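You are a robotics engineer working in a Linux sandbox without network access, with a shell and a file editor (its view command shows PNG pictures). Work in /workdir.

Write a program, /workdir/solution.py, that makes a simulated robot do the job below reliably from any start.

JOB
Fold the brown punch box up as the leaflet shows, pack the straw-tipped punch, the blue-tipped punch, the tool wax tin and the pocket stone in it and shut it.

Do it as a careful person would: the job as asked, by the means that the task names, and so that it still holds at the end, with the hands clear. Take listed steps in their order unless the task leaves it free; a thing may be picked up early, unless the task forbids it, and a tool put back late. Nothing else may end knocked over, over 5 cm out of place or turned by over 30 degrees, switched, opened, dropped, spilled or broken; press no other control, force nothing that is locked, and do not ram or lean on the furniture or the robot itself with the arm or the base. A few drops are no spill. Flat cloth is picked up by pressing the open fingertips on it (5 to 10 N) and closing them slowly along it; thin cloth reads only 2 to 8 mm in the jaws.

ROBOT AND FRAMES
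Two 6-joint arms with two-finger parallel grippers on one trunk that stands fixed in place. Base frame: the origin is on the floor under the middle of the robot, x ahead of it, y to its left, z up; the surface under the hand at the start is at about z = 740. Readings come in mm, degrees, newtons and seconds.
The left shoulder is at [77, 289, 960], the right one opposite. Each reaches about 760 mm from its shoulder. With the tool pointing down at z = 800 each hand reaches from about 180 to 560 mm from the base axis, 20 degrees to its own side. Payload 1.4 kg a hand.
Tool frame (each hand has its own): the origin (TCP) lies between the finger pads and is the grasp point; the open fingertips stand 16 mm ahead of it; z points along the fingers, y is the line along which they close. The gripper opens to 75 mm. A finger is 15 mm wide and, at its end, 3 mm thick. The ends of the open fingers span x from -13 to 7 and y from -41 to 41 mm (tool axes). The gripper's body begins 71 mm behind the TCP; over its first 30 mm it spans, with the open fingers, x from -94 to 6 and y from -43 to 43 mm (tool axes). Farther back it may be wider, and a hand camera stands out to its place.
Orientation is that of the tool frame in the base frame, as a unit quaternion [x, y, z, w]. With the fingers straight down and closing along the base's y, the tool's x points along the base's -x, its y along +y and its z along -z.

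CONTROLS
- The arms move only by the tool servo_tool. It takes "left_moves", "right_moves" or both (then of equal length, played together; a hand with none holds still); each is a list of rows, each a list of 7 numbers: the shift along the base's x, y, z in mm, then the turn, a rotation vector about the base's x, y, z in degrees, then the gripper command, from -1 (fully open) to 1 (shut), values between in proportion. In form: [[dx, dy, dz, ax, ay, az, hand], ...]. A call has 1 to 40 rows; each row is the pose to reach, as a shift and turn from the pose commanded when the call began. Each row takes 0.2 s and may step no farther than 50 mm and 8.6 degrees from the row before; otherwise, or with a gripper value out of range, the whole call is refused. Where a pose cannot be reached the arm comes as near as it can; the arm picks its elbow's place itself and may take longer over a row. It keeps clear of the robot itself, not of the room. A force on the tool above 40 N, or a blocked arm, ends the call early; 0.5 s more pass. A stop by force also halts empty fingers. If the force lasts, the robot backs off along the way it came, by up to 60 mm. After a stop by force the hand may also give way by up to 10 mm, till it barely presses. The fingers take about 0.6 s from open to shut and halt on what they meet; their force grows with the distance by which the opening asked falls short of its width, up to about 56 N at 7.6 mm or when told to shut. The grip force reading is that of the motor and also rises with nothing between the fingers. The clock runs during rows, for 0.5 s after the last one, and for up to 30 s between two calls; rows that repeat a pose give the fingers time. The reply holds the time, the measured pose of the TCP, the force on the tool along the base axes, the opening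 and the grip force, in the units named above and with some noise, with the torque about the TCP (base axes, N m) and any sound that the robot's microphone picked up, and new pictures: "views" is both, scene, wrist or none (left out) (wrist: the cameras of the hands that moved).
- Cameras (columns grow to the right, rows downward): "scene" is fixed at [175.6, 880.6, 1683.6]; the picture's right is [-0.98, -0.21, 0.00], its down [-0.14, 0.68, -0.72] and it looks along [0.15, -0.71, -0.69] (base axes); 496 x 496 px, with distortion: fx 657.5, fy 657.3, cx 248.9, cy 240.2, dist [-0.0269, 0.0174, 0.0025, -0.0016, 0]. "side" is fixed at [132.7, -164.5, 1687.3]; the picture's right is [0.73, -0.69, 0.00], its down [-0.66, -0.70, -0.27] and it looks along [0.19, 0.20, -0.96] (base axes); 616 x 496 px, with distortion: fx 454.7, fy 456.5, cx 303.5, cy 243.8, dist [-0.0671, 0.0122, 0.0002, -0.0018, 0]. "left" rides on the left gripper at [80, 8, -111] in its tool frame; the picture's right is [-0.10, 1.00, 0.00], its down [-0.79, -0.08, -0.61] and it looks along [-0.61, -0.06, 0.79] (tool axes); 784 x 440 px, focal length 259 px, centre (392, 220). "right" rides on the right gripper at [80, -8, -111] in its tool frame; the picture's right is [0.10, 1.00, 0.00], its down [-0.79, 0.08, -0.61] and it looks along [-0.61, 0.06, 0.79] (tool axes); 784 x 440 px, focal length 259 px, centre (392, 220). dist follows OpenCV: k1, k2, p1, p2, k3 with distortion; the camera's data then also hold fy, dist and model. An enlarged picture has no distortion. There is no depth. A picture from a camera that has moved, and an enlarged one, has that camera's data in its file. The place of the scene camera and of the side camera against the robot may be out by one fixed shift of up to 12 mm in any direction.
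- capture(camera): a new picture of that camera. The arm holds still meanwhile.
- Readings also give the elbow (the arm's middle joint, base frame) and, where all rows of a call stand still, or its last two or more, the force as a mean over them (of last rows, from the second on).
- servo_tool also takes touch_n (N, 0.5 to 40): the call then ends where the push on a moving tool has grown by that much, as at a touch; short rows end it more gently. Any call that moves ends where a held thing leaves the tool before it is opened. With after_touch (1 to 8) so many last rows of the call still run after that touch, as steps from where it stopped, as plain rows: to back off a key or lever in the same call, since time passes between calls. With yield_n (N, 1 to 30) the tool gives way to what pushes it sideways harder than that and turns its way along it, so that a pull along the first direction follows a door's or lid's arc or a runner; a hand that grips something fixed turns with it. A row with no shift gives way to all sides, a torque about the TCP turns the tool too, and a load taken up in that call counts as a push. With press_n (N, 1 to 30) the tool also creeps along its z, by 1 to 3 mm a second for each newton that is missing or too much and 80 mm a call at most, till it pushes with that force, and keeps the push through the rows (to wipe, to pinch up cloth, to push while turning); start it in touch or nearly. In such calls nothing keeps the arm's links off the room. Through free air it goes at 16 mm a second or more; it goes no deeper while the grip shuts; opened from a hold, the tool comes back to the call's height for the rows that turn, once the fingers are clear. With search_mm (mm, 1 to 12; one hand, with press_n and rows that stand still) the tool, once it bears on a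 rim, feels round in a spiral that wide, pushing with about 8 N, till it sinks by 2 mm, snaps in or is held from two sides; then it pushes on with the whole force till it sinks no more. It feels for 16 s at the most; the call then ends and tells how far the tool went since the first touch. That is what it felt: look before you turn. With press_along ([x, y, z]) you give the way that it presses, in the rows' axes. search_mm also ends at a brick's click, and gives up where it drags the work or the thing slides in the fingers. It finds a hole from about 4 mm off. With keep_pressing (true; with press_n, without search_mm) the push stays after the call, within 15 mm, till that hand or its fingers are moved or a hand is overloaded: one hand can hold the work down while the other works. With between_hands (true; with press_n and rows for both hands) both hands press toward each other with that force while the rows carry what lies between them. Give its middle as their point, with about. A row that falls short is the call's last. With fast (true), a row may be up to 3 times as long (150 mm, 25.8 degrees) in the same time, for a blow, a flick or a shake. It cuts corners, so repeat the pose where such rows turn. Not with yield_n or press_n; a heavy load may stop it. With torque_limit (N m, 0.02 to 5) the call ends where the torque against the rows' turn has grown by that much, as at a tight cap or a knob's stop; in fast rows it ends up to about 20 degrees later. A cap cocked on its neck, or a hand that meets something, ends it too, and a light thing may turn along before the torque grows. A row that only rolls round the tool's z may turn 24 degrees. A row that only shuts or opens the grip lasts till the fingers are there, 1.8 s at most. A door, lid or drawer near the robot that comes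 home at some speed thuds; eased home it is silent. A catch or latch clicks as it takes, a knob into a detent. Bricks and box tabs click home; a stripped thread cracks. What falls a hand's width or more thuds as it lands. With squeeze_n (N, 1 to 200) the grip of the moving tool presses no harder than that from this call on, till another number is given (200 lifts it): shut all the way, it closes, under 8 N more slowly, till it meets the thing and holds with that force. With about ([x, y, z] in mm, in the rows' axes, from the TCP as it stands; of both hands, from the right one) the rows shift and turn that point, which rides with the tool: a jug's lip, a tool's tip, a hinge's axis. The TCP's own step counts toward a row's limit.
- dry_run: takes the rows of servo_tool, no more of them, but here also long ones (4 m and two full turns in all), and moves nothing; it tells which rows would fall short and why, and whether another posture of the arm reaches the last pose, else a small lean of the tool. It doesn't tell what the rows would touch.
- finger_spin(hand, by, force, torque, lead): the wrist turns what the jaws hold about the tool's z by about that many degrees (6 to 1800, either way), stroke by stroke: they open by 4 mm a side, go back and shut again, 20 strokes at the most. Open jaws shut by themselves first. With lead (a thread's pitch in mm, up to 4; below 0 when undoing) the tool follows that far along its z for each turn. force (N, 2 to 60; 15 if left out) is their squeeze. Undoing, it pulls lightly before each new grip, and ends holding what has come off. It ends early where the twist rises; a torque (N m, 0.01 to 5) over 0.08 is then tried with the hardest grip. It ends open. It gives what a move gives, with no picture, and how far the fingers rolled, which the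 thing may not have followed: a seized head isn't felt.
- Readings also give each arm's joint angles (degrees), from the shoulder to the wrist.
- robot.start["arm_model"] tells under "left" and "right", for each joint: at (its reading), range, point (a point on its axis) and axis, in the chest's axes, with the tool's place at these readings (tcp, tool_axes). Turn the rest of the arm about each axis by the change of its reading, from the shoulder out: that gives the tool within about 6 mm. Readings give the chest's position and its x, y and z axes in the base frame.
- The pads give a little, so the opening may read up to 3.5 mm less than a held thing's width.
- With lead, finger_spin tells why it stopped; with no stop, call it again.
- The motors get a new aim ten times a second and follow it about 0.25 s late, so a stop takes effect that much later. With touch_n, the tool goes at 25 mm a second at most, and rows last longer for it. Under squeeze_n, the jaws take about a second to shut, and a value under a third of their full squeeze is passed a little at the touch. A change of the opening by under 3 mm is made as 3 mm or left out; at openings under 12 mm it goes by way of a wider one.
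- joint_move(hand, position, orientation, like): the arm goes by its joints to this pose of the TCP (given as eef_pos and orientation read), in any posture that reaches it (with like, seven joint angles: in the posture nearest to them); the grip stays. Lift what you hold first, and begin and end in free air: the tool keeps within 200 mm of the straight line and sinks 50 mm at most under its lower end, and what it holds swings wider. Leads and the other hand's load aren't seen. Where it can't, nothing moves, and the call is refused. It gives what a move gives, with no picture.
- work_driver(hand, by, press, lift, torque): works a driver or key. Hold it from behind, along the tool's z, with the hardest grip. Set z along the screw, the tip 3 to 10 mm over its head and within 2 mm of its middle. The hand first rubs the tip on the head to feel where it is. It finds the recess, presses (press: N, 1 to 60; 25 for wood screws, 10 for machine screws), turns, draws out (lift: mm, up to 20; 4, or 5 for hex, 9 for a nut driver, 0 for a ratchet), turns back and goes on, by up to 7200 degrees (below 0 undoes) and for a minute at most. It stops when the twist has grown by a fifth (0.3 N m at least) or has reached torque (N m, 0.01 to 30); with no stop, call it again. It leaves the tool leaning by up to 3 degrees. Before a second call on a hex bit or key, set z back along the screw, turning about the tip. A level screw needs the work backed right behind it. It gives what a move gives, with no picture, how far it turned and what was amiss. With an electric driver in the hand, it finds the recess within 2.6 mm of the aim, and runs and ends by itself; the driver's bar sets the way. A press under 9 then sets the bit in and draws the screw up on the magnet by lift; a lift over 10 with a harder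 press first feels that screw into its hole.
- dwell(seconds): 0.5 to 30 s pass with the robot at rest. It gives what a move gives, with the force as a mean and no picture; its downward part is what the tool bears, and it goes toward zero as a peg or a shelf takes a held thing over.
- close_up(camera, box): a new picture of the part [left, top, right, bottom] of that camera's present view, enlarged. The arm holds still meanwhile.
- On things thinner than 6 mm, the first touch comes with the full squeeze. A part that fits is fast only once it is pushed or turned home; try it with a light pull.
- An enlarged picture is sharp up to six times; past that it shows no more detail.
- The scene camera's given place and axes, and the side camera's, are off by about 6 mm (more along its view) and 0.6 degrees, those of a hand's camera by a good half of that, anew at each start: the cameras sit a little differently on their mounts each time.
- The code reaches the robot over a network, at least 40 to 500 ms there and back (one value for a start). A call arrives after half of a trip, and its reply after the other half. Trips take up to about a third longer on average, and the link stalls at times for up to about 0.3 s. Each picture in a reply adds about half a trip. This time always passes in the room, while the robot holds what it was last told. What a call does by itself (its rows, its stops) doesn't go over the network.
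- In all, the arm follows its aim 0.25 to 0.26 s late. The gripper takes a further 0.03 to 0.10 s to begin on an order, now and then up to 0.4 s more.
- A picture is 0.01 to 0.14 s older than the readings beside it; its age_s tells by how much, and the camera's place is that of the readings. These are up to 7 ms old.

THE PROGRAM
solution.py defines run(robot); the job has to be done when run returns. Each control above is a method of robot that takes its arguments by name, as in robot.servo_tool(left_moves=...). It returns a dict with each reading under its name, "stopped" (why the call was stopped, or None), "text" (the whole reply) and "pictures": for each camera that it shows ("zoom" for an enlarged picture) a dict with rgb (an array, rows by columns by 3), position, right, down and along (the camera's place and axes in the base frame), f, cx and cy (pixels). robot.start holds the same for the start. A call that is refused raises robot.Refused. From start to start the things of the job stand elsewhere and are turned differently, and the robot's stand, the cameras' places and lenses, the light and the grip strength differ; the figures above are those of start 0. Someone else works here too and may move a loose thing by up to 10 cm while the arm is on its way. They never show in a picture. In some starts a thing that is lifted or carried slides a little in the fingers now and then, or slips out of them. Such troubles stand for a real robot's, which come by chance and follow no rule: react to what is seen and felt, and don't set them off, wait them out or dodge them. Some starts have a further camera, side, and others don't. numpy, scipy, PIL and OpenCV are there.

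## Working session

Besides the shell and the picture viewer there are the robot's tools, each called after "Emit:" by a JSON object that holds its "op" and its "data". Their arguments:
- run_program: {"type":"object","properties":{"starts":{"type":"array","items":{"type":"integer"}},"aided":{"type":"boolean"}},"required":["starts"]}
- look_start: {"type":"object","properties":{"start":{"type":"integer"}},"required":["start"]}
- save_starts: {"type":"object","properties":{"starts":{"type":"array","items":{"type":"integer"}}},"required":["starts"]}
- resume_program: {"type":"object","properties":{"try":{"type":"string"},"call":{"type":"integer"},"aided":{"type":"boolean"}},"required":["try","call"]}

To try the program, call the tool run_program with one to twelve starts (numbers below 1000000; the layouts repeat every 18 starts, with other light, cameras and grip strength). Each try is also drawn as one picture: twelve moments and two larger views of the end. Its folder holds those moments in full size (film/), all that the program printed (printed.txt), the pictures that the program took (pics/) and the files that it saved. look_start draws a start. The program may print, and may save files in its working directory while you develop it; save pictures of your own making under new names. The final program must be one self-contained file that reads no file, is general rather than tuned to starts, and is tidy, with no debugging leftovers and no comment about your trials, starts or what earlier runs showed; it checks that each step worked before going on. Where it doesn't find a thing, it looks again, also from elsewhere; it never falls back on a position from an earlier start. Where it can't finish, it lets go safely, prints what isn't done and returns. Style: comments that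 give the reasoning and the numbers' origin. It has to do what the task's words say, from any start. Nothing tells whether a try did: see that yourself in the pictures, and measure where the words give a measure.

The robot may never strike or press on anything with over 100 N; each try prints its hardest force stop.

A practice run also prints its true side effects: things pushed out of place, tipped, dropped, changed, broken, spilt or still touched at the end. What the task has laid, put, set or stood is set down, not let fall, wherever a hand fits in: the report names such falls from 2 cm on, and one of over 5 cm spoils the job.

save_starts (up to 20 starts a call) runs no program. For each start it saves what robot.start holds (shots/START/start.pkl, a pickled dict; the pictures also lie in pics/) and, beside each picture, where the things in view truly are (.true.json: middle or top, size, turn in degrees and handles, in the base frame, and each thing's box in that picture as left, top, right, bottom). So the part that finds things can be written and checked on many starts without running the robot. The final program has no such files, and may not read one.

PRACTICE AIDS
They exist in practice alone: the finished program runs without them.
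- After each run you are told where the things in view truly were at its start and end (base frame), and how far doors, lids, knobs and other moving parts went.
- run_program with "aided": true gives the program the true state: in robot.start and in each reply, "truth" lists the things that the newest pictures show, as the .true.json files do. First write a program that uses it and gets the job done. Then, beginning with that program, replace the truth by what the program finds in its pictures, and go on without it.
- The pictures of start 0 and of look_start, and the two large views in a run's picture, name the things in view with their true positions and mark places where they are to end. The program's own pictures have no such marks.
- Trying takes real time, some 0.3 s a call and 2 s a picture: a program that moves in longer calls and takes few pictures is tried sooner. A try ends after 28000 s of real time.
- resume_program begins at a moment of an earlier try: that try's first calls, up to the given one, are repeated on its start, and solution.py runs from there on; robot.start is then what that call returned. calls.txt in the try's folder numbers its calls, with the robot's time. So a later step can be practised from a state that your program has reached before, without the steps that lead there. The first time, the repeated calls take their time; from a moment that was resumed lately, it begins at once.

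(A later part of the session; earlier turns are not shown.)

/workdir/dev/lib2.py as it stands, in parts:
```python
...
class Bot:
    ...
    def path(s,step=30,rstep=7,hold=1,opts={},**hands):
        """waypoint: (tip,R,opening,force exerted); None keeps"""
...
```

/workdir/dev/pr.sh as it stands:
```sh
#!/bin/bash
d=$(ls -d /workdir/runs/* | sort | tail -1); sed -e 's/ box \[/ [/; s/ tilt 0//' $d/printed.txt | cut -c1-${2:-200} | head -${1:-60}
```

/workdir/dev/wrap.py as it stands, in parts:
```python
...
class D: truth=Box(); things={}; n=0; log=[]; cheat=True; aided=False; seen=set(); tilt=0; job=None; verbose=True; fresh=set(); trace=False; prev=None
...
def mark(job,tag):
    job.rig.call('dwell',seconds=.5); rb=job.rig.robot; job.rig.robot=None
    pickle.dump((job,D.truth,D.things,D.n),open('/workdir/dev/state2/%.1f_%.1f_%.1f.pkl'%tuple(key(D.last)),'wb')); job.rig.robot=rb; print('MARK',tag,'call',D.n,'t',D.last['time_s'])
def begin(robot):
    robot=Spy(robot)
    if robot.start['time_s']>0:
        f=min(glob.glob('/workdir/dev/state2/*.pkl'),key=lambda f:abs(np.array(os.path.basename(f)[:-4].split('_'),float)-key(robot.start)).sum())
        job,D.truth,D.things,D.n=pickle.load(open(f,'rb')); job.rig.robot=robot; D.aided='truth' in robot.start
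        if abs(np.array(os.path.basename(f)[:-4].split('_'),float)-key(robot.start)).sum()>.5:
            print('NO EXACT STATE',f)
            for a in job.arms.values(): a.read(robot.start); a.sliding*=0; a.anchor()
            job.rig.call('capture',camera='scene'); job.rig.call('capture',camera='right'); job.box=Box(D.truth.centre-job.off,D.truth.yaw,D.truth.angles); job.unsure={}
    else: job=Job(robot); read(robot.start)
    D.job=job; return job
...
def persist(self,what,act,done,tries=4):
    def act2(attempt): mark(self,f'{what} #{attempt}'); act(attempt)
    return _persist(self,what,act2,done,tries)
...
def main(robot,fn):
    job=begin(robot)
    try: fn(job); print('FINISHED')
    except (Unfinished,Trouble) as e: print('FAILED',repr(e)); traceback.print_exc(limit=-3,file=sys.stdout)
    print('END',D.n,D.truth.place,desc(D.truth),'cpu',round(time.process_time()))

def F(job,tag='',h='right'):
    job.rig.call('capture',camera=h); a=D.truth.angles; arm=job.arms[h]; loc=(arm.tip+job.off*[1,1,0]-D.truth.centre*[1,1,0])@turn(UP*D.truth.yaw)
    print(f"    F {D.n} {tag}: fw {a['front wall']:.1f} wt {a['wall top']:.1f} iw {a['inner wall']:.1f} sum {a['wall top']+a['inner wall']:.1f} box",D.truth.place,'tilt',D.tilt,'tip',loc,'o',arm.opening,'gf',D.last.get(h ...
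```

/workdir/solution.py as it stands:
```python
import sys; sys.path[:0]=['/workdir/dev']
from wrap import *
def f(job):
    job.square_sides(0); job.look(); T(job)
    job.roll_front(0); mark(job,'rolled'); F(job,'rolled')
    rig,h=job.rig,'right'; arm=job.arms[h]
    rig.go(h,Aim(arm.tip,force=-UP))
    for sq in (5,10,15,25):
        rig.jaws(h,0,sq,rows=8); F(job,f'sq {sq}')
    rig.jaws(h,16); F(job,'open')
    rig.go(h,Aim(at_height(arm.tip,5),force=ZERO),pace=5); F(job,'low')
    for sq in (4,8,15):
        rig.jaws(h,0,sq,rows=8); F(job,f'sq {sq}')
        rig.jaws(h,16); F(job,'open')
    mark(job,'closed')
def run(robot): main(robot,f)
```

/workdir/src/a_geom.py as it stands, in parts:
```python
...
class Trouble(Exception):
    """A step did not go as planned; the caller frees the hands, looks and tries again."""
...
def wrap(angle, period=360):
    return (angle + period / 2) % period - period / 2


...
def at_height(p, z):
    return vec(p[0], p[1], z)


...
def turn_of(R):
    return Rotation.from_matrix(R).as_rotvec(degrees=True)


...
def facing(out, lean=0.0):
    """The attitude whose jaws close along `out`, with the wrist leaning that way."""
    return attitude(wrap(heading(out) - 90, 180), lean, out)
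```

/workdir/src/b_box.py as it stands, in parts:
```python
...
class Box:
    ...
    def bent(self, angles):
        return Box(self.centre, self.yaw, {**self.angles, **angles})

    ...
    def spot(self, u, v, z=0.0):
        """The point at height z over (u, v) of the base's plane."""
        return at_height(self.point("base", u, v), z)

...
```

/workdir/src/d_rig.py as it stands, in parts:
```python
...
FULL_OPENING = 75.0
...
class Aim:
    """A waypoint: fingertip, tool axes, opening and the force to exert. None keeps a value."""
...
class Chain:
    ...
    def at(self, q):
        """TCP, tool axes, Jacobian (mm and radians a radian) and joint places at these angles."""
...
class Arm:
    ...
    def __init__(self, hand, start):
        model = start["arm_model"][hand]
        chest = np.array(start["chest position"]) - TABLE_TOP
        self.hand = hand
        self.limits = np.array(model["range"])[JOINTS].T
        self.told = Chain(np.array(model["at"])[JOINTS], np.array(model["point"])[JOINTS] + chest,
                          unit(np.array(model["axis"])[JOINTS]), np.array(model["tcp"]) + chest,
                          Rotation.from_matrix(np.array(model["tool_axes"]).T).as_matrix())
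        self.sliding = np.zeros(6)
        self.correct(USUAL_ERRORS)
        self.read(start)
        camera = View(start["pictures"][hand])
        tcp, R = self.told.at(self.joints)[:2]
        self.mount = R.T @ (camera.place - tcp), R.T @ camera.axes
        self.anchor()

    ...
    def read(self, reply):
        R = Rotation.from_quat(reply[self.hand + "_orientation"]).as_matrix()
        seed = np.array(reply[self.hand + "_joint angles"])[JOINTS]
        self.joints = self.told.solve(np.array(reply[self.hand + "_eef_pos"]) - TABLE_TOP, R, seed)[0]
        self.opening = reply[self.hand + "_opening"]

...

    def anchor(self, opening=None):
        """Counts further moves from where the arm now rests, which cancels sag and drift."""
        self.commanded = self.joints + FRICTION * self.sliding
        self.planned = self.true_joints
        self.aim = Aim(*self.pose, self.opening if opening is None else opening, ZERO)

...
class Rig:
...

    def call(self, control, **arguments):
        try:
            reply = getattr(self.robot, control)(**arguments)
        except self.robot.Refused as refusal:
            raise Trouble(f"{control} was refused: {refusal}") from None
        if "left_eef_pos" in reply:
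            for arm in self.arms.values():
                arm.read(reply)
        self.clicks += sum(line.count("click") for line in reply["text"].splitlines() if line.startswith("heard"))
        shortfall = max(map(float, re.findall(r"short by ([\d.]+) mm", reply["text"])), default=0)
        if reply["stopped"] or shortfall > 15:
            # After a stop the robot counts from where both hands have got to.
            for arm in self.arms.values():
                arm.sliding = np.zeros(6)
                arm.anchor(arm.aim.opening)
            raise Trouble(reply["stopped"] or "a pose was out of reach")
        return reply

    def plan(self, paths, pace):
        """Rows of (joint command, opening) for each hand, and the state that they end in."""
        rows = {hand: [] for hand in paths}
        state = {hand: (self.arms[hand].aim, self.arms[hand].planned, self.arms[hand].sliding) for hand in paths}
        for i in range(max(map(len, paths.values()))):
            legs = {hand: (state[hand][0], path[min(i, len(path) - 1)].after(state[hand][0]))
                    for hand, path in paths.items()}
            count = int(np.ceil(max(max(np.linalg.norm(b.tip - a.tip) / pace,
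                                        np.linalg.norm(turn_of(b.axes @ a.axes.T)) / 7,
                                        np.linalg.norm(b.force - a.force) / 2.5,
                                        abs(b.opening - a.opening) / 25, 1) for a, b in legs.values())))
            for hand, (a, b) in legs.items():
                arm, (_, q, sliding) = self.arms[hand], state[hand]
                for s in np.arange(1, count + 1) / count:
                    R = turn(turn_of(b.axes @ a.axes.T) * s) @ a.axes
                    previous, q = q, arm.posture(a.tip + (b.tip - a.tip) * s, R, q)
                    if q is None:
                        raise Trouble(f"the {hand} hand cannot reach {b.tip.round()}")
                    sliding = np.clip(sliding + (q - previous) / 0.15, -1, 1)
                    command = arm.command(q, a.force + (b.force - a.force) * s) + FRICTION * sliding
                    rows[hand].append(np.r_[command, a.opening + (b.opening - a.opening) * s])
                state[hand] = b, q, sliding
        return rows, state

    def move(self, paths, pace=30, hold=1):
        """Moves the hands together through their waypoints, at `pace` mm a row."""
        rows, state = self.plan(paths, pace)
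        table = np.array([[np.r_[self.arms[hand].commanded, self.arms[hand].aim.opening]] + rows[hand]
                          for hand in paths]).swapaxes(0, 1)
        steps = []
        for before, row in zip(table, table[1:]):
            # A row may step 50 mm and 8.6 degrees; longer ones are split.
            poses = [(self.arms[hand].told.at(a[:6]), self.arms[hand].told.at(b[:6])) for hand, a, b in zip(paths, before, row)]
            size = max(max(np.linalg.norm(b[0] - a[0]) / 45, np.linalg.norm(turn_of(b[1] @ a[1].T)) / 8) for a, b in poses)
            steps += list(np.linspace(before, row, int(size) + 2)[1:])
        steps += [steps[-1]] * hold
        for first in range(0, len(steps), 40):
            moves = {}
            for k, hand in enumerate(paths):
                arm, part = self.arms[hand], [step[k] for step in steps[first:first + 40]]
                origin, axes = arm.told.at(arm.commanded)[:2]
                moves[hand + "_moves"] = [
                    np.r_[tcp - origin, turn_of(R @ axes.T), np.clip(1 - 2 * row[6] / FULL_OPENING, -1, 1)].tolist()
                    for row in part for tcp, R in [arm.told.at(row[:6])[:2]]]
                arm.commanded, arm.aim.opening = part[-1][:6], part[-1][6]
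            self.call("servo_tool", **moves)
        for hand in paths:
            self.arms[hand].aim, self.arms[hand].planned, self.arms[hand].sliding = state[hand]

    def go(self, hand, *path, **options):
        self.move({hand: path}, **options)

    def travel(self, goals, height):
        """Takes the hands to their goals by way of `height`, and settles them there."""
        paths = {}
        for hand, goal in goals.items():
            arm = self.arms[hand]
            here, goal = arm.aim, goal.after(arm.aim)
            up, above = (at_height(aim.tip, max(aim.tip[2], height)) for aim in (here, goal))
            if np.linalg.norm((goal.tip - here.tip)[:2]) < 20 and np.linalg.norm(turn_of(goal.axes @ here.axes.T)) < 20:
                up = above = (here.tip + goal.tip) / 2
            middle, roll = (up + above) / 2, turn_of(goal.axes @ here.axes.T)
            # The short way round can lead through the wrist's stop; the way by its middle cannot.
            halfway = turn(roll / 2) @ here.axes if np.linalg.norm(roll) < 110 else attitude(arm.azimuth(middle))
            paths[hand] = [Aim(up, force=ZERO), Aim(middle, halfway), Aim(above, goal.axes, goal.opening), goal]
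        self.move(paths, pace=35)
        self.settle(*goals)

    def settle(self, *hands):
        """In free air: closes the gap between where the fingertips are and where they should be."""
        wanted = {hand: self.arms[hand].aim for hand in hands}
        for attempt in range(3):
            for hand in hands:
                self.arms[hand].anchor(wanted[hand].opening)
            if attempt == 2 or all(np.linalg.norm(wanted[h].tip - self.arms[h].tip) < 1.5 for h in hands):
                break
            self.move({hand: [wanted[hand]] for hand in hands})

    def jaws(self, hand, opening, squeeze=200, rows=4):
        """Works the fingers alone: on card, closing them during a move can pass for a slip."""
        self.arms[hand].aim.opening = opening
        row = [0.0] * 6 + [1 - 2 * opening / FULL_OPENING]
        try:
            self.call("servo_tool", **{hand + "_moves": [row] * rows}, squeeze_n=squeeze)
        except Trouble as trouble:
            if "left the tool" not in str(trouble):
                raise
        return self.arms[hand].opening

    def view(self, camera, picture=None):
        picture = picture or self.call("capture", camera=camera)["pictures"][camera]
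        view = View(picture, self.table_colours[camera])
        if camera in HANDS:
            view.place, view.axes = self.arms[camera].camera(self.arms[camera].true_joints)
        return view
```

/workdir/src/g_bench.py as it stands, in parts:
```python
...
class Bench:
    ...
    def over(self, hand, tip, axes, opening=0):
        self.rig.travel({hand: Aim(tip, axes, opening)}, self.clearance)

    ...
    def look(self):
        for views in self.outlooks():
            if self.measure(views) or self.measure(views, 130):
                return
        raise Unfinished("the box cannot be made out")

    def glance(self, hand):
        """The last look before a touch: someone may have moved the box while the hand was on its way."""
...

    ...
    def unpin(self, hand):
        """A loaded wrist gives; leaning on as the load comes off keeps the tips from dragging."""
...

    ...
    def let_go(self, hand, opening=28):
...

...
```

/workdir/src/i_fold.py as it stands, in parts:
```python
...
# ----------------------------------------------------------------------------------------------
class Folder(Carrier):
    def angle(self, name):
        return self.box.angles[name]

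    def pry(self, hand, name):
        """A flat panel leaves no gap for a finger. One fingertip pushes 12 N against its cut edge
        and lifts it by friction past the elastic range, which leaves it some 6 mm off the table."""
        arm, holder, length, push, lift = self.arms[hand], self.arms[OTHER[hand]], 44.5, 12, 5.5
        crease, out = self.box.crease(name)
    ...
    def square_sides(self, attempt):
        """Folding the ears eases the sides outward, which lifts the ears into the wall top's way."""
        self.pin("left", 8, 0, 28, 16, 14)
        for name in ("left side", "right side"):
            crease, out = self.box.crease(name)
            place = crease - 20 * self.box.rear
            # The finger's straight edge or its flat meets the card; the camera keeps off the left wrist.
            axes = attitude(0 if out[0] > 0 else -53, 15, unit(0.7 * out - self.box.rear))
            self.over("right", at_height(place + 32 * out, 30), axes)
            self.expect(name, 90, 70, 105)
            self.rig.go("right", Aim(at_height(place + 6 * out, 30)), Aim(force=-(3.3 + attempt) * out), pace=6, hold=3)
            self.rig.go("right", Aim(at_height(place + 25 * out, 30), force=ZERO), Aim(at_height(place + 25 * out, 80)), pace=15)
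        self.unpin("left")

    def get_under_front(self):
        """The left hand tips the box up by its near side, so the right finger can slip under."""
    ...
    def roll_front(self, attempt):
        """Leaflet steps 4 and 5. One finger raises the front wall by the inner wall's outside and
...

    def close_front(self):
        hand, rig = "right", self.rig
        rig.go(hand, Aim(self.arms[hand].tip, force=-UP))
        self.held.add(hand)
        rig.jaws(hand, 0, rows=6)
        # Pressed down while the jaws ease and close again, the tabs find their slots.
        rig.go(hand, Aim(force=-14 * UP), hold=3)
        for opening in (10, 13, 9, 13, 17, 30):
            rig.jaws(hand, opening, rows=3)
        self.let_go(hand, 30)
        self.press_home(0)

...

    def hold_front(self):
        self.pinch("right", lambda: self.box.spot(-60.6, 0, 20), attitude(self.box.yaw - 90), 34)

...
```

```bash
cd /workdir; python3 - <<'E'
s=open('src/d_rig.py').read()
a=s.index('    def call(self, control'); b=s.index('    def plan(self')
s=s[:a]+'''    def call(self, control, **arguments):
        try:
            reply = getattr(self.robot, control)(**arguments)
        except self.robot.Refused as refusal:
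            raise Trouble(f"{control} was refused: {refusal}") from None
        if "left_eef_pos" in reply:
            for arm in self.arms.values():
                arm.read(reply)
        self.clicks += sum(line.count("click") for line in reply["text"].splitlines() if line.startswith("heard"))
        return reply

    def relative_rows(self, hand, commands):
        """The robot's rows for these joint commands and openings."""
        arm = self.arms[hand]
        origin, axes = arm.told.at(arm.commanded)[:2]
        return [np.r_[tcp - origin, turn_of(R @ axes.T), np.clip(1 - 2 * command[6] / FULL_OPENING, -1, 1)].tolist()
                for command in commands for tcp, R in [arm.told.at(command[:6])[:2]]]

    def split(self, steps):
        """A row may step 50 mm and 8.6 degrees, so longer steps are cut up."""
        before, rows = {hand: np.r_[self.arms[hand].commanded, self.arms[hand].asked] for hand in steps[0]}, []
        for step in steps:
            poses = [(self.arms[hand].told.at(before[hand][:6]), self.arms[hand].told.at(step[hand][:6])) for hand in step]
            size = max(max(np.linalg.norm(b[0] - a[0]) / 45, np.linalg.norm(turn_of(b[1] @ a[1].T)) / 8) for a, b in poses)
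            rows += [{hand: before[hand] + (step[hand] - before[hand]) * s for hand in step}
                     for s in np.linspace(0, 1, int(size) + 2)[1:]]
            before = step
        return rows

    def send(self, steps, **options):
        """Plays steps, each of which gives joint commands and an opening for the moving hands."""
        while steps:
            steps = self.split(steps)
            part = steps[:40]
            moves = {hand + "_moves": self.relative_rows(hand, [step[hand] for step in part]) for hand in part[0]}
            reply = self.call("servo_tool", **moves, **options)
            for hand, command in part[-1].items():
                self.arms[hand].commanded, self.arms[hand].asked = command[:6], command[6]
            slip = re.search(r"row (\\d+).*left the tool", reply["stopped"] or "")
            shortfall = max(map(float, re.findall(r"short by ([\\d.]+) mm", reply["text"])), default=0)
            # After any stop the robot counts from where both hands have got to.
            if slip:
                # Card that shifts between the fingers passes for a slip, so the move goes on.
                held = {hand: np.r_[arm.commanded, arm.asked] for hand, arm in self.arms.items()}
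                steps = [{**held, **step} for step in steps[int(slip[1]):] or steps[-1:]]
                for arm in self.arms.values():
                    arm.commanded = arm.joints
            elif reply["stopped"] or shortfall > 15:
                for arm in self.arms.values():
                    arm.sliding = np.zeros(6)
                    arm.anchor()
                raise Trouble(reply["stopped"] or "a pose was out of reach")
            else:
                steps = steps[40:]

'''+s[b:]
a=s.index('        table = np.array([[np.r_'); b=s.index('    def go(self')
s=s[:a]+'''        steps = [dict(zip(rows, commands)) for commands in zip(*rows.values())]
        self.send(steps + steps[-1:] * hold)
        for hand in paths:
            self.arms[hand].aim, self.arms[hand].planned, self.arms[hand].sliding = state[hand]

'''+s[b:]
a=s.index('        self.arms[hand].aim.opening = opening'); b=s.index('    def view(self')
s=s[:a]+'''        arm = self.arms[hand]
        arm.asked = arm.aim.opening = opening
        self.send([{hand: np.r_[arm.commanded, opening]}] * rows, squeeze_n=squeeze)
        return arm.opening

'''+s[b:]
s=s.replace('''    def anchor(self, opening=None):''','''    def anchor(self):''').replace("self.opening if opening is None else opening, ZERO)","self.asked, ZERO)")
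s=s.replace("self.arms[hand].anchor(wanted[hand].opening)","self.arms[hand].anchor()")
s=s.replace('''        self.read(start)
''','''        self.read(start)
        self.asked = self.opening
''')
open('src/d_rig.py','w').write(s)
s=open('/workdir/dev/wrap.py').read()
s=s.replace("job.rig.robot=robot; D.aided='truth' in robot.start\n","job.rig.robot=robot; D.aided='truth' in robot.start\n        for a in job.arms.values(): a.asked=getattr(a,'asked',a.aim.opening)\n")
open('/workdir/dev/wrap.py','w').write(s)
E
sed -i 's/^    job.square_sides(0); job.look(); T(job)$//; s/job.roll_front(0); mark(job,.rolled.); //' solution.py; cat solution.py
```

```text
import sys; sys.path[:0]=['/workdir/dev']
from wrap import *
def f(job):

    F(job,'rolled')
    rig,h=job.rig,'right'; arm=job.arms[h]
    rig.go(h,Aim(arm.tip,force=-UP))
    for sq in (5,10,15,25):
        rig.jaws(h,0,sq,rows=8); F(job,f'sq {sq}')
    rig.jaws(h,16); F(job,'open')
    rig.go(h,Aim(at_height(arm.tip,5),force=ZERO),pace=5); F(job,'low')
    for sq in (4,8,15):
        rig.jaws(h,0,sq,rows=8); F(job,f'sq {sq}')
        rig.jaws(h,16); F(job,'open')
    mark(job,'closed')
def run(robot): main(robot,f)
```

Emit:
{"op": "resume_program", "data": {"try": "063_start13", "call": 332, "aided": true}}

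```text
start 13: the program ran to its end; ended at 633 s after 28 calls; force stops 0; side effects: punch box front is still touched; punch box inner is still touched; picture: runs/064_start13/film.png
truly, at the start (base frame, mm): brown punch box middle [360.0, -50.0, 741.0], turned -93.0 degrees; straw-tipped punch middle [471.0, 128.0, 749.0], turned -31.0 degrees; brown punch box inside top [361.0, -50.0, 743.0], turned -93.0 degrees; blue-tipped punch middle [395.0, 243.0, 748.0], turned -146.0 degrees; tool wax tin middle [406.0, -231.0, 749.0], turned -53.0 degrees; pocket stone middle [499.0, -212.0, 748.0], turned -100.0 degrees; brown punch box right side middle [354.0, -149.0, 741.0], turned to -0.0 degrees (shut 90.0, open 0.0); brown punch box left front ear middle [276.0, 54.0, 741.0], turned to -0.0 degrees (shut 90.0, open 0.0); brown punch box left side middle [365.0, 49.0, 741.0], turned to -0.0 degrees (shut 90.0, open 0.0); brown punch box right back ear middle [440.0, -154.0, 741.0], turned to 0.0 degrees (shut 90.0, open 0.0); brown punch box right front ear middle [265.0, -144.0, 741.0], turned to -0.0 degrees (shut 90.0, open 0.0); brown punch box left back ear middle [451.0, 44.0, 741.0], turned to 0.0 degrees (shut 90.0, open 0.0); brown punch box front wall middle [273.0, -45.0, 741.0], turned to -0.0 degrees (shut 90.0, open 0.0); brown punch box back wall middle [446.0, -55.0, 741.0], turned to -0.0 degrees (shut 90.0, open 0.0); brown punch box wall top middle [247.0, -44.0, 741.0], turned to -0.0 degrees (shut 90.0, open 0.0); brown punch box inner wall middle [222.0, -42.0, 741.0], turned to -0.0 degrees (shut 90.0, open 0.0)
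truly, at the end (base frame, mm): brown punch box middle [387.0, -35.0, 741.0], turned 1.0 degrees; straw-tipped punch middle [527.0, 249.0, 749.0], turned -91.0 degrees; brown punch box inside top [387.0, -33.0, 743.0], turned 1.0 degrees; blue-tipped punch middle [398.0, 330.0, 748.0], turned 179.0 degrees; tool wax tin middle [328.0, -313.0, 749.0], turned -52.0 degrees; pocket stone middle [509.0, -222.0, 748.0], turned -90.0 degrees; brown punch box inner wall middle [388.0, -87.0, 766.0], turned to 81.9 degrees (shut 90.0, open 0.0); brown punch box wall top middle [388.0, -96.0, 787.0], turned to 82.3 degrees (shut 90.0, open 0.0); brown punch box front wall middle [388.0, -99.0, 764.0], turned to 89.6 degrees (shut 90.0, open 0.0); brown punch box right front ear middle [436.0, -95.0, 764.0], turned to 89.6 degrees (shut 90.0, open 0.0); brown punch box left front ear middle [340.0, -97.0, 764.0], turned to 89.6 degrees (shut 90.0, open 0.0); brown punch box left back ear middle [335.0, 23.0, 764.0], turned to 94.3 degrees (shut 90.0, open 0.0); brown punch box right side middle [464.0, -34.0, 764.0], turned to 90.1 degrees (shut 90.0, open 0.0); brown punch box back wall middle [386.0, 52.0, 741.0], turned to 0.0 degrees (shut 90.0, open 0.0); brown punch box right back ear middle [437.0, 27.0, 764.0], turned to 88.5 degrees (shut 90.0, open 0.0); brown punch box left side middle [311.0, -36.0, 764.0], turned to 90.1 degrees (shut 90.0, open 0.0)
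truly, parts that move: brown punch box right side turns from 90 (shut) to 0 (open) degrees: -0 at the start, -0 to 92 on the way, 90.1 at the end; brown punch box left front ear turns from 90 (shut) to 0 (open) degrees: -0 at the start, -0 to 90 on the way, 89.6 at the end; brown punch box left side turns from 90 (shut) to 0 (open) degrees: -0 at the start, -0 to 92.1 on the way, 90.1 at the end; brown punch box right back ear turns from 90 (shut) to 0 (open) degrees: 0 at the start, 0 to 88.7 on the way, 88.5 at the end; brown punch box right front ear turns from 90 (shut) to 0 (open) degrees: -0 at the start, -0 to 90.5 on the way, 89.6 at the end; brown punch box left back ear turns from 90 (shut) to 0 (open) degrees: 0 at the start, 0 to 94.5 on the way, 94.3 at the end; brown punch box front wall turns from 90 (shut) to 0 (open) degrees: -0 at the start, -0.1 to 90.6 on the way, 89.6 at the end; brown punch box back wall turns from 90 (shut) to 0 (open) degrees: -0 at the start, -0.2 to 2.2 on the way, 0 at the end
    F 333 rolled: fw 90.5 wt 98.1 iw 37.1 sum 135.2 box [386. -48.  89.] tilt 0 tip [-45.1  -3.3  17.6] o 36.5 gf None clicks 0
  !! 334 servo_tool [] stopped in row 5 (right hand): the held thing left the tool; the commanded pose is now the measured one
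    F 337 sq 5: fw 90.5 wt 98.0 iw 46.9 sum 144.9 box [386. -44.  90.] tilt 0 tip [-49.   -4.1  17.7] o 27.8 gf None clicks 0
    F 339 sq 10: fw 90.2 wt 97.4 iw 58.7 sum 156.1 box [386. -40.  90.] tilt 0 tip [-53.1  -4.1  17.5] o 21.1 gf None clicks 0
    F 341 sq 15: fw 89.8 wt 96.5 iw 60.5 sum 157.0 box [386. -39.  90.] tilt 0 tip [-54.   -4.   17.5] o 20.5 gf None clicks 0
    F 343 sq 25: fw 89.1 wt 88.9 iw 72.6 sum 161.5 box [386. -37.  90.] tilt 0 tip [-54.7  -4.7  18.2] o 18.2 gf None clicks 0
    F 345 open: fw 89.2 wt 85.0 iw 78.3 sum 163.3 box [386. -37.  90.] tilt 0 tip [-54.4  -4.7  18.3] o 17.3 gf None clicks 0
    F 347 low: fw 89.2 wt 84.9 iw 78.3 sum 163.2 box [387. -35.  91.] tilt 0 tip [-55.1  -4.6  18. ] o 17.3 gf None clicks 0
    F 349 sq 4: fw 89.2 wt 85.1 iw 78.1 sum 163.2 box [387. -35.  91.] tilt 0 tip [-55.1  -4.5  18.1] o 17.6 gf None clicks 0
    F 351 open: fw 89.7 wt 82.2 iw 81.9 sum 164.1 box [387. -35.  91.] tilt 0 tip [-55.   -4.7  18.2] o 17.0 gf None clicks 0
    F 353 sq 8: fw 89.6 wt 82.2 iw 81.9 sum 164.1 box [387. -35.  91.] tilt 0 tip [-55.   -4.7  18.2] o 17.0 gf None clicks 0
    F 355 open: fw 89.6 wt 82.3 iw 81.9 sum 164.2 box [387. -35.  91.] tilt 0 tip [-55.   -4.7  18.2] o 17.0 gf None clicks 0
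    F 357 sq 15: fw 89.6 wt 82.3 iw 81.9 sum 164.2 box [387. -35.  91.] tilt 0 tip [-55.   -4.7  18.2] o 17.0 gf None clicks 0
    F 359 open: fw 89.6 wt 82.3 iw 81.9 sum 164.2 box [387. -35.  91.] tilt 0 tip [-55.   -4.7  18.2] o 17.0 gf None clicks 0
MARK closed call 360 t 633.2
FINISHED
END 360 [387. -35.  91.] fw=90 wt=82 iw=82 ls=90 lfe=90 lbe=94 rs=90 rfe=90 rbe=88 cpu 1
```

```bash
cd /workdir; cat > solution.py <<'E'
import sys; sys.path[:0]=['/workdir/dev']
from wrap import *
def f(job):
    rig,h=job.rig,'right'; arm=job.arms[h]
    rig.go(h,Aim(arm.tip,force=-UP))
    rig.jaws(h,0,200,rows=6); F(job,'full'); mark(job,'full')
    rig.jaws(h,18); F(job,'open')
    rig.go(h,Aim(at_height(arm.tip,6),force=ZERO),pace=5); F(job,'low')
    for sq in (4,8,15,30):
        rig.jaws(h,0,sq,rows=8); F(job,f'sq {sq}')
        rig.jaws(h,18); F(job,'open')
    job.let_go(h,26); F(job,'off'); job.glance(h)
    for u in (-57,):
        job.over(h, job.box.spot(u, 0, 72), facing(-job.box.rear))
        rig.go(h,Aim(job.box.spot(u,0,50)),pace=8)
        for N in (5,10,15,20,25): rig.go(h,Aim(force=-N*UP),hold=3); F(job,f'press {N}')
        rig.go(h, Aim(force=ZERO), Aim(job.box.spot(-58, 0, 72)), pace=15)
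    F(job,'free'); job.look(); mark(job,'pressed')
def run(robot): main(robot,f)
E
```

```text
(no output)
```

Emit:
{"op": "resume_program", "data": {"try": "063_start13", "call": 332, "aided": true}}

```text
start 13: the program ran to its end; ended at 646 s after 29 calls; force stops 0; side effects: punch box front is still touched; punch box inner is still touched; picture: runs/065_start13/film.png
truly, at the start (base frame, mm): brown punch box middle [360.0, -50.0, 741.0], turned -93.0 degrees; straw-tipped punch middle [471.0, 128.0, 749.0], turned -31.0 degrees; brown punch box inside top [361.0, -50.0, 743.0], turned -93.0 degrees; blue-tipped punch middle [395.0, 243.0, 748.0], turned -146.0 degrees; tool wax tin middle [406.0, -231.0, 749.0], turned -53.0 degrees; pocket stone middle [499.0, -212.0, 748.0], turned -100.0 degrees; brown punch box right side middle [354.0, -149.0, 741.0], turned to -0.0 degrees (shut 90.0, open 0.0); brown punch box left front ear middle [276.0, 54.0, 741.0], turned to -0.0 degrees (shut 90.0, open 0.0); brown punch box left side middle [365.0, 49.0, 741.0], turned to -0.0 degrees (shut 90.0, open 0.0); brown punch box right back ear middle [440.0, -154.0, 741.0], turned to 0.0 degrees (shut 90.0, open 0.0); brown punch box right front ear middle [265.0, -144.0, 741.0], turned to -0.0 degrees (shut 90.0, open 0.0); brown punch box left back ear middle [451.0, 44.0, 741.0], turned to 0.0 degrees (shut 90.0, open 0.0); brown punch box front wall middle [273.0, -45.0, 741.0], turned to -0.0 degrees (shut 90.0, open 0.0); brown punch box back wall middle [446.0, -55.0, 741.0], turned to -0.0 degrees (shut 90.0, open 0.0); brown punch box wall top middle [247.0, -44.0, 741.0], turned to -0.0 degrees (shut 90.0, open 0.0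); brown punch box inner wall middle [222.0, -42.0, 741.0], turned to -0.0 degrees (shut 90.0, open 0.0)
truly, at the end (base frame, mm): brown punch box middle [386.0, -44.0, 790.0], turned 0.0 degrees; straw-tipped punch middle [527.0, 249.0, 749.0], turned -91.0 degrees; brown punch box inside top [386.0, -42.0, 792.0], turned 0.0 degrees; blue-tipped punch middle [398.0, 330.0, 748.0], turned 179.0 degrees; tool wax tin middle [328.0, -313.0, 749.0], turned -52.0 degrees; pocket stone middle [509.0, -222.0, 748.0], turned -90.0 degrees; brown punch box inner wall middle [386.0, -88.0, 827.0], turned to 86.8 degrees (shut 90.0, open 0.0); brown punch box front wall middle [386.0, -103.0, 825.0], turned to 87.4 degrees (shut 90.0, open 0.0); brown punch box wall top middle [386.0, -97.0, 848.0], turned to 69.2 degrees (shut 90.0, open 0.0); brown punch box left back ear middle [335.0, 18.0, 801.0], turned to 93.6 degrees (shut 90.0, open 0.0); brown punch box left front ear middle [338.0, -100.0, 824.0], turned to 89.5 degrees (shut 90.0, open 0.0); brown punch box back wall middle [386.0, 41.0, 774.0], turned to 0.1 degrees (shut 90.0, open 0.0); brown punch box right back ear middle [437.0, 21.0, 801.0], turned to 87.9 degrees (shut 90.0, open 0.0); brown punch box left side middle [309.0, -40.0, 813.0], turned to 90.0 degrees (shut 90.0, open 0.0); brown punch box right side middle [462.0, -39.0, 813.0], turned to 90.0 degrees (shut 90.0, open 0.0); brown punch box lid middle [385.0, 121.0, 759.0], turned to 0.3 degrees (shut 90.0, open 0.0)
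truly, parts that move: brown punch box right side turns from 90 (shut) to 0 (open) degrees: -0 at the start, -0 to 90 on the way, 90 at the end; brown punch box left front ear turns from 90 (shut) to 0 (open) degrees: -0 at the start, -0 to 90 on the way, 89.5 at the end; brown punch box left side turns from 90 (shut) to 0 (open) degrees: -0 at the start, -0 to 90 on the way, 90 at the end; brown punch box right back ear turns from 90 (shut) to 0 (open) degrees: 0 at the start, 0 to 88.7 on the way, 87.9 at the end; brown punch box right front ear turns from 90 (shut) to 0 (open) degrees: -0 at the start, -0 to -0 on the way, -0 at the end; brown punch box left back ear turns from 90 (shut) to 0 (open) degrees: 0 at the start, 0 to 94.4 on the way, 93.6 at the end; brown punch box front wall turns from 90 (shut) to 0 (open) degrees: -0 at the start, -0 to 90.5 on the way, 87.4 at the end; brown punch box back wall turns from 90 (shut) to 0 (open) degrees: -0 at the start, -0.7 to 0.1 on the way, 0.1 at the end
    F 335 full: fw 89.9 wt 70.9 iw 109.2 sum 180.1 box [385. -32.  90.] tilt 1 tip [-59.8  -5.   18.7] o 8.3 gf None clicks 0
MARK full call 336 t 609.3
    F 338 open: fw 88.6 wt 77.3 iw 90.3 sum 167.6 box [385. -36.  90.] tilt 0 tip [-56.8  -5.1  17.2] o 16.3 gf None clicks 0
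    F 340 low: fw 88.7 wt 78.3 iw 89.9 sum 168.2 box [385. -36.  90.] tilt 0 tip [-56.1  -4.9  15. ] o 16.3 gf None clicks 0
    F 342 sq 4: fw 89.4 wt 70.9 iw 104.2 sum 175.1 box [386. -34.  90.] tilt 0 tip [-57.5  -5.4  13.8] o 12.2 gf None clicks 0
    F 344 open: fw 89.4 wt 70.6 iw 104.5 sum 175.1 box [386. -34.  90.] tilt 0 tip [-57.5  -6.   11.6] o 17.9 gf None clicks 0
    F 346 sq 8: fw 90.0 wt 70.1 iw 109.9 sum 180.0 box [386. -33.  90.] tilt 0 tip [-59.3  -5.2   7.6] o 9.0 gf None clicks 0
    F 348 open: fw 88.7 wt 71.6 iw 96.2 sum 167.8 box [386. -37.  90.] tilt 0 tip [-55.   -5.1   7.6] o 18.2 gf None clicks 0
    F 350 sq 15: fw 90.0 wt 69.9 iw 110.1 sum 180.0 box [386. -33.  90.] tilt 0 tip [-59.7  -5.5   7.4] o 9.0 gf None clicks 0
    F 352 open: fw 88.7 wt 71.2 iw 96.7 sum 167.9 box [386. -37.  90.] tilt 0 tip [-55.5  -5.4   7.2] o 18.2 gf None clicks 0
    F 354 sq 30: fw 90.0 wt 69.8 iw 110.3 sum 180.1 box [386. -33.  90.] tilt 0 tip [-59.6  -5.2   7.1] o 8.6 gf None clicks 0
    F 356 open: fw 88.8 wt 70.9 iw 97.8 sum 168.7 box [387. -37.  90.] tilt 0 tip [-55.4  -4.3   7.2] o 17.9 gf None clicks 0
    F 360 off: fw 87.4 wt 69.2 iw 86.8 sum 156.0 box [386. -44.  90.] tilt 11 tip [-49.3  -4.1  68.1] o 25.9 gf None clicks 0
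  361 f/glance FAIL n69 0.33 d[-1.6 -5.2  0.7] fw=87+3 wt=69+16 iw=87+7 ls=90+5 lfe=90-7 rfe=90-9 CHEAT POSE
FAILED Trouble('the box is not where it was')
Traceback (most recent call last):
  File "/workdir/dev/wrap.py", line 94, in main
    try: fn(job); print('FINISHED')
         ~~^^^^^
  File "solution.py", line 12, in f
    job.let_go(h,26); F(job,'off'); job.glance(h)
                                    ~~~~~~~~~~^^^
  File "/workdir/src/g_bench.py", line 82, in glance
    raise Trouble("the box is not where it was")
a_geom.Trouble: the box is not where it was
END 361 [386. -44.  90.] fw=87 wt=69 iw=87 ls=90 lfe=90 lbe=94 rs=90 rfe=90 rbe=88 cpu 2
```

```bash
cd /workdir; python3 - <<'E'
s=open('src/i_fold.py').read()
s=s.replace('''        self.unpin("left")

    def close_front(self):''','''
    def close_front(self):''')
open('src/i_fold.py','w').write(s)
E
cat > solution.py <<'E'
import sys; sys.path[:0]=['/workdir/dev']
from wrap import *
def f(job):
    rig,h=job.rig,'right'; arm=job.arms[h]
    if D.n<300:
        job.square_sides(0); job.look(); job.roll_front(0); mark(job,'rolled')
    F(job,'rolled'); B=job.box; out=-B.rear
    rig.jaws(h,36)
    rig.go(h,Aim(B.spot(-65.5+12,0,18),opening=24,force=-2*UP-2*out),Aim(B.spot(-60.6,0,18),opening=0,force=-2*UP),pace=3,hold=5); F(job,'full'); mark(job,'full')
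    for k in range(2):
        rig.jaws(h,22); F(job,'open')
        rig.go(h,Aim(B.spot(-60,0,38),force=ZERO),pace=8); F(job,'up')
        rig.jaws(h,0,7,rows=8); F(job,'sq')
        for z in (32,26,20,14,8):
            rig.go(h,Aim(B.spot(-60.6,0,z),force=-10*UP),pace=3); F(job,f'z {z}')
    rig.go(h,Aim(force=ZERO)); rig.jaws(h,26); F(job,'open'); job.let_go(h,26); F(job,'off')
    for u in (-57,):
        job.over(h, job.box.spot(u, 0, 72), facing(-job.box.rear))
        rig.go(h,Aim(job.box.spot(u,0,50)),pace=8)
        for N in (5,10,15,20,25): rig.go(h,Aim(force=-N*UP),hold=3); F(job,f'press {N}')
        rig.go(h, Aim(force=ZERO), Aim(job.box.spot(-58, 0, 72)), pace=15)
    F(job,'free'); job.unpin('left'); job.look(); mark(job,'pressed')
def run(robot): main(robot,f)
E
```

```text
(no output)
```

Emit:
{"op": "resume_program", "data": {"try": "060_start13", "call": 288, "aided": true}}

```text
start 13: the program ran to its end; ended at 672 s after 110 calls; force stops 0; side effects: none; picture: runs/066_start13/film.png
truly, at the start (base frame, mm): brown punch box middle [360.0, -50.0, 741.0], turned -93.0 degrees; straw-tipped punch middle [471.0, 128.0, 749.0], turned -31.0 degrees; brown punch box inside top [361.0, -50.0, 743.0], turned -93.0 degrees; blue-tipped punch middle [395.0, 243.0, 748.0], turned -146.0 degrees; tool wax tin middle [406.0, -231.0, 749.0], turned -53.0 degrees; pocket stone middle [499.0, -212.0, 748.0], turned -100.0 degrees; brown punch box right side middle [354.0, -149.0, 741.0], turned to -0.0 degrees (shut 90.0, open 0.0); brown punch box left front ear middle [276.0, 54.0, 741.0], turned to -0.0 degrees (shut 90.0, open 0.0); brown punch box left side middle [365.0, 49.0, 741.0], turned to -0.0 degrees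 (shut 90.0, open 0.0); brown punch box right back ear middle [440.0, -154.0, 741.0], turned to 0.0 degrees (shut 90.0, open 0.0); brown punch box right front ear middle [265.0, -144.0, 741.0], turned to -0.0 degrees (shut 90.0, open 0.0); brown punch box left back ear middle [451.0, 44.0, 741.0], turned to 0.0 degrees (shut 90.0, open 0.0); brown punch box front wall middle [273.0, -45.0, 741.0], turned to -0.0 degrees (shut 90.0, open 0.0); brown punch box back wall middle [446.0, -55.0, 741.0], turned to -0.0 degrees (shut 90.0, open 0.0); brown punch box wall top middle [247.0, -44.0, 741.0], turned to -0.0 degrees (shut 90.0, open 0.0); brown punch box inner wall middle [222.0, -42.0, 741.0], turned to -0.0 degrees (shut 90.0, open 0.0)
truly, at the end (base frame, mm): brown punch box middle [385.0, -48.0, 741.0], turned 0.0 degrees; straw-tipped punch middle [527.0, 249.0, 749.0], turned -91.0 degrees; brown punch box inside top [385.0, -47.0, 743.0], turned 0.0 degrees; blue-tipped punch middle [398.0, 330.0, 748.0], turned 179.0 degrees; tool wax tin middle [328.0, -313.0, 749.0], turned -52.0 degrees; pocket stone middle [509.0, -222.0, 748.0], turned -90.0 degrees; brown punch box wall top middle [385.0, -110.0, 787.0], turned to 83.8 degrees (shut 90.0, open 0.0); brown punch box front wall middle [385.0, -113.0, 764.0], turned to 89.4 degrees (shut 90.0, open 0.0); brown punch box inner wall middle [385.0, -106.0, 765.0], turned to 95.2 degrees (shut 90.0, open 0.0); brown punch box lid middle [386.0, 120.0, 742.0], turned to -0.1 degrees (shut 90.0, open 0.0); brown punch box left front ear middle [337.0, -109.0, 764.0], turned to 89.6 degrees (shut 90.0, open 0.0); brown punch box lid flap middle [387.0, 197.0, 742.0], turned to 0.0 degrees (shut 90.0, open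 0.0); brown punch box back wall middle [386.0, 38.0, 742.0], turned to 0.1 degrees (shut 90.0, open 0.0); brown punch box right lid wing middle [475.0, 122.0, 742.0], turned to 0.6 degrees (shut 90.0, open 0.0); brown punch box left lid wing middle [298.0, 123.0, 742.0], turned to 0.2 degrees (shut 90.0, open 0.0); brown punch box right back ear middle [437.0, 13.0, 764.0], turned to 88.6 degrees (shut 90.0, open 0.0)
truly, parts that move: brown punch box right side turns from 90 (shut) to 0 (open) degrees: -0 at the start, -0 to 92 on the way, 89.6 at the end; brown punch box left front ear turns from 90 (shut) to 0 (open) degrees: -0 at the start, -0 to 90 on the way, 89.6 at the end; brown punch box left side turns from 90 (shut) to 0 (open) degrees: -0 at the start, -0 to 92.1 on the way, 89.6 at the end; brown punch box right back ear turns from 90 (shut) to 0 (open) degrees: 0 at the start, 0 to 88.7 on the way, 88.6 at the end; brown punch box right front ear turns from 90 (shut) to 0 (open) degrees: -0 at the start, -0 to 90.4 on the way, 89.6 at the end; brown punch box left back ear turns from 90 (shut) to 0 (open) degrees: 0 at the start, 0 to 94.5 on the way, 94.3 at the end; brown punch box front wall turns from 90 (shut) to 0 (open) degrees: -0 at the start, -0 to 90.5 on the way, 89.4 at the end; brown punch box back wall turns from 90 (shut) to 0 (open) degrees: -0 at the start, -0 to 2.1 on the way, 0.1 at the end
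x [385. -48.  89.] tilt 0 tip [-59.7  -7.1  13.8] o 9.9 gf None clicks 0
    F 353 z 8: fw 89.8 wt 69.5 iw 108.9 sum 178.4 box [385. -48.  89.] tilt 0 tip [-59.8  -7.    9.1] o 9.9 gf None clicks 0
    F 355 open: fw 89.8 wt 69.5 iw 108.9 sum 178.4 box [385. -48.  89.] tilt 0 tip [-63.3  -5.4   2. ] o 22.1 gf None clicks 0
    F 357 up: fw 89.8 wt 69.5 iw 108.9 sum 178.4 box [385. -48.  89.] tilt 0 tip [-62.8  -5.3  38.2] o 22.1 gf None clicks 0
    F 359 sq: fw 89.8 wt 69.5 iw 108.9 sum 178.4 box [385. -48.  89.] tilt 0 tip [-61.   -5.1  39.8] o 9.3 gf None clicks 0
    F 361 z 32: fw 89.8 wt 69.5 iw 108.8 sum 178.3 box [385. -48.  89.] tilt 0 tip [-61.   -6.5  33.9] o 9.3 gf None clicks 0
    F 363 z 26: fw 89.8 wt 69.5 iw 108.8 sum 178.3 box [385. -48.  89.] tilt 0 tip [-60.9  -6.3  30.4] o 9.6 gf None clicks 0
    F 365 z 20: fw 89.8 wt 69.5 iw 108.9 sum 178.4 box [385. -48.  89.] tilt 0 tip [-60.9  -6.4  25.3] o 9.6 gf None clicks 0
  !! 366 servo_tool ['heard: click, click'] None
    F 367 z 14: fw 89.5 wt 83.4 iw 97.1 sum 180.5 box [385. -49.  90.] tilt 0 tip [-60.   -6.1   8.8] o 9.6 gf None clicks 2
    F 369 z 8: fw 89.5 wt 84.3 iw 96.2 sum 180.5 box [385. -49.  90.] tilt 0 tip [-60.4  -6.7   2. ] o 9.6 gf None clicks 2
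    F 372 open: fw 89.4 wt 83.8 iw 95.2 sum 179.0 box [385. -49.  90.] tilt 0 tip [-61.8  -3.6   3. ] o 26.2 gf None clicks 2
    F 376 off: fw 89.4 wt 83.8 iw 95.2 sum 179.0 box [385. -49.  90.] tilt 0 tip [-63.6  -4.6  72.3] o 26.2 gf None clicks 2
    F 382 press 5: fw 89.4 wt 83.8 iw 95.2 sum 179.0 box [385. -48.  90.] tilt 0 tip [-61.7  -2.2  47.1] o 0.0 gf None clicks 2
    F 384 press 10: fw 89.4 wt 83.8 iw 95.2 sum 179.0 box [385. -48.  90.] tilt 0 tip [-61.8  -2.6  47.6] o 0.0 gf None clicks 2
    F 386 press 15: fw 89.4 wt 83.8 iw 95.2 sum 179.0 box [385. -48.  90.] tilt 0 tip [-61.4  -2.5  48.1] o 0.0 gf None clicks 2
    F 388 press 20: fw 89.4 wt 83.8 iw 95.2 sum 179.0 box [385. -48.  90.] tilt 0 tip [-61.4  -2.7  48.7] o 0.0 gf None clicks 2
    F 390 press 25: fw 89.4 wt 83.8 iw 95.2 sum 179.0 box [385. -48.  90.] tilt 0 tip [-62.   -3.5  49.2] o 0.0 gf None clicks 2
    F 392 free: fw 89.4 wt 83.8 iw 95.2 sum 179.0 box [385. -48.  90.] tilt 0 tip [-63.6  -3.2  72.2] o 0.0 gf None clicks 2
  397 f/look ok n643 0.84 d[-1.3  2.2  0.3] fw=89+1 wt=84-29 iw=95-62 ls=90+4 lfe=90-4 rfe=90-6 CHEAT
MARK pressed call 398 t 672.1
FINISHED
END 398 [385. -48.  90.] fw=89 wt=84 iw=95 ls=90 lfe=90 lbe=94 rs=90 rfe=90 rbe=89 cpu 4
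```

```bash
cd /workdir; dev/pr.sh 22 170
```

```text
  291 pin/glance ok n238 0.94 d[-1.6  1.9  0.7] ls=82+4 lfe=83-7 rbe=89+4
  308 f/look ok n657 0.89 d[-2.4  0.1  0.7] ls=92+4 lfe=83-6 rs=92+0
  312 pinch/glance ok n229 0.92 d[-4.1  0.5  0.5] ls=92+7 lfe=83-8 CHEAT
  324 pin/glance ok n198 0.74 d[-1.3 -1.1  1.6] fw=2+5
MARK rolled call 332 t 601.5
    F 333 rolled: fw 90.5 wt 98.2 iw 34.5 sum 132.7 [385. -48.  89.] tip [-45.2  -3.8  20. ] o 36.2 gf None clicks 0
    F 336 full: fw 90.0 wt 69.9 iw 110.2 sum 180.1 [385. -48.  89.] tip [-60.4  -6.7  20.6] o 8.6 gf None clicks 0
MARK full call 337 t 607.2
    F 339 open: fw 89.7 wt 69.7 iw 108.4 sum 178.1 [385. -48.  89.] tip [-63.9  -5.2  18.4] o 21.4 gf None clicks 0
    F 341 up: fw 89.7 wt 69.7 iw 108.3 sum 178.0 [385. -48.  89.] tip [-63.9  -5.8  37.5] o 21.4 gf None clicks 0
    F 343 sq: fw 89.8 wt 69.6 iw 108.3 sum 177.9 [385. -48.  89.] tip [-61.1  -5.5  38.1] o 9.3 gf None clicks 0
    F 345 z 32: fw 89.8 wt 69.5 iw 108.8 sum 178.3 [385. -48.  89.] tip [-60.2  -6.3  36.6] o 9.3 gf None clicks 0
    F 347 z 26: fw 89.8 wt 69.6 iw 108.8 sum 178.4 [385. -48.  89.] tip [-60.5  -6.7  27.7] o 9.6 gf None clicks 0
    F 349 z 20: fw 89.8 wt 69.6 iw 108.8 sum 178.4 [385. -48.  89.] tip [-60.2  -6.9  18.9] o 9.9 gf None clicks 0
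    F 351 z 14: fw 89.8 wt 69.5 iw 108.9 sum 178.4 [385. -48.  89.] tip [-59.7  -7.1  13.8] o 9.9 gf None clicks 0
    F 353 z 8: fw 89.8 wt 69.5 iw 108.9 sum 178.4 [385. -48.  89.] tip [-59.8  -7.    9.1] o 9.9 gf None clicks 0
    F 355 open: fw 89.8 wt 69.5 iw 108.9 sum 178.4 [385. -48.  89.] tip [-63.3  -5.4   2. ] o 22.1 gf None clicks 0
    F 357 up: fw 89.8 wt 69.5 iw 108.9 sum 178.4 [385. -48.  89.] tip [-62.8  -5.3  38.2] o 22.1 gf None clicks 0
    F 359 sq: fw 89.8 wt 69.5 iw 108.9 sum 178.4 [385. -48.  89.] tip [-61.   -5.1  39.8] o 9.3 gf None clicks 0
    F 361 z 32: fw 89.8 wt 69.5 iw 108.8 sum 178.3 [385. -48.  89.] tip [-61.   -6.5  33.9] o 9.3 gf None clicks 0
    F 363 z 26: fw 89.8 wt 69.5 iw 108.8 sum 178.3 [385. -48.  89.] tip [-60.9  -6.3  30.4] o 9.6 gf None clicks 0
    F 365 z 20: fw 89.8 wt 69.5 iw 108.9 sum 178.4 [385. -48.  89.] tip [-60.9  -6.4  25.3] o 9.6 gf None clicks 0
```

```bash
cd /workdir; python3 - <<'E'
s=open('src/i_fold.py').read()
a=s.index('\n    def close_front(self):'); b=s.index('    def hold_front(self):')
s=s[:a]+'''        rig.jaws(hand, 36)
        self.held.add(hand)
        rig.go(hand, Aim(self.box.spot(-53.5, 0, 18), opening=24, force=-2 * UP - 2 * out),
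               Aim(self.box.spot(-60.6, 0, 18), opening=0, force=-2 * UP), pace=3, hold=5)
        self.click_tabs()
        self.unpin("left")

    def click_tabs(self):
        """The tabs now ride on the base, over their slots. The jaws stroke down the doubled wall
        with a light squeeze: the table bears the outer wall, so friction drags the inner one home."""
        for squeeze in (10, 13, 8, 16, 11):
            if self.rig.clicks >= 2:
                break
            self.rig.jaws("right", 22)
            self.rig.go("right", Aim(self.box.spot(-60, 0, 34), force=ZERO), pace=10)
            self.rig.jaws("right", 0, squeeze, rows=8)
            self.rig.go("right", Aim(self.box.spot(-60.6, 0, 8), force=-(squeeze + 6) * UP - 3 * self.box.rear), pace=3, hold=2)
        if self.rig.clicks >= 2:
            self.box = self.box.bent(LOCKED)
            self.unsure = {}
        self.let_go("right")

'''+s[b:]
s=s.replace('''class Folder(Carrier):''','''LOCKED = {"front wall": 89.5, "wall top": 84, "inner wall": 95, "left side": 90, "right side": 90,
          "left front ear": 90, "right front ear": 90}


class Folder(Carrier):''')
open('src/i_fold.py','w').write(s)
E
cat > solution.py <<'E'
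import sys; sys.path[:0]=['/workdir/dev']
from wrap import *
def f(job):
    job.square_sides(0); job.look()
    job.persist("locking the front wall", job.roll_front, lambda: job.rig.clicks >= 2,1)
    D.trace=True
    job.persist("raising the back wall", job.raise_back, lambda: job.angle("back wall") > 30,2)
    for side in HANDS:
        job.persist(f"folding the {side} wing", partial(job.fold_wing, side), lambda: job.angle(side + " wing") > 78,2)
    job.persist("folding the flap", job.fold_flap, lambda: job.angle("flap") > 45,2)
    mark(job,'folded')
def run(robot): main(robot,f)
E
```

```text
(no output)
```

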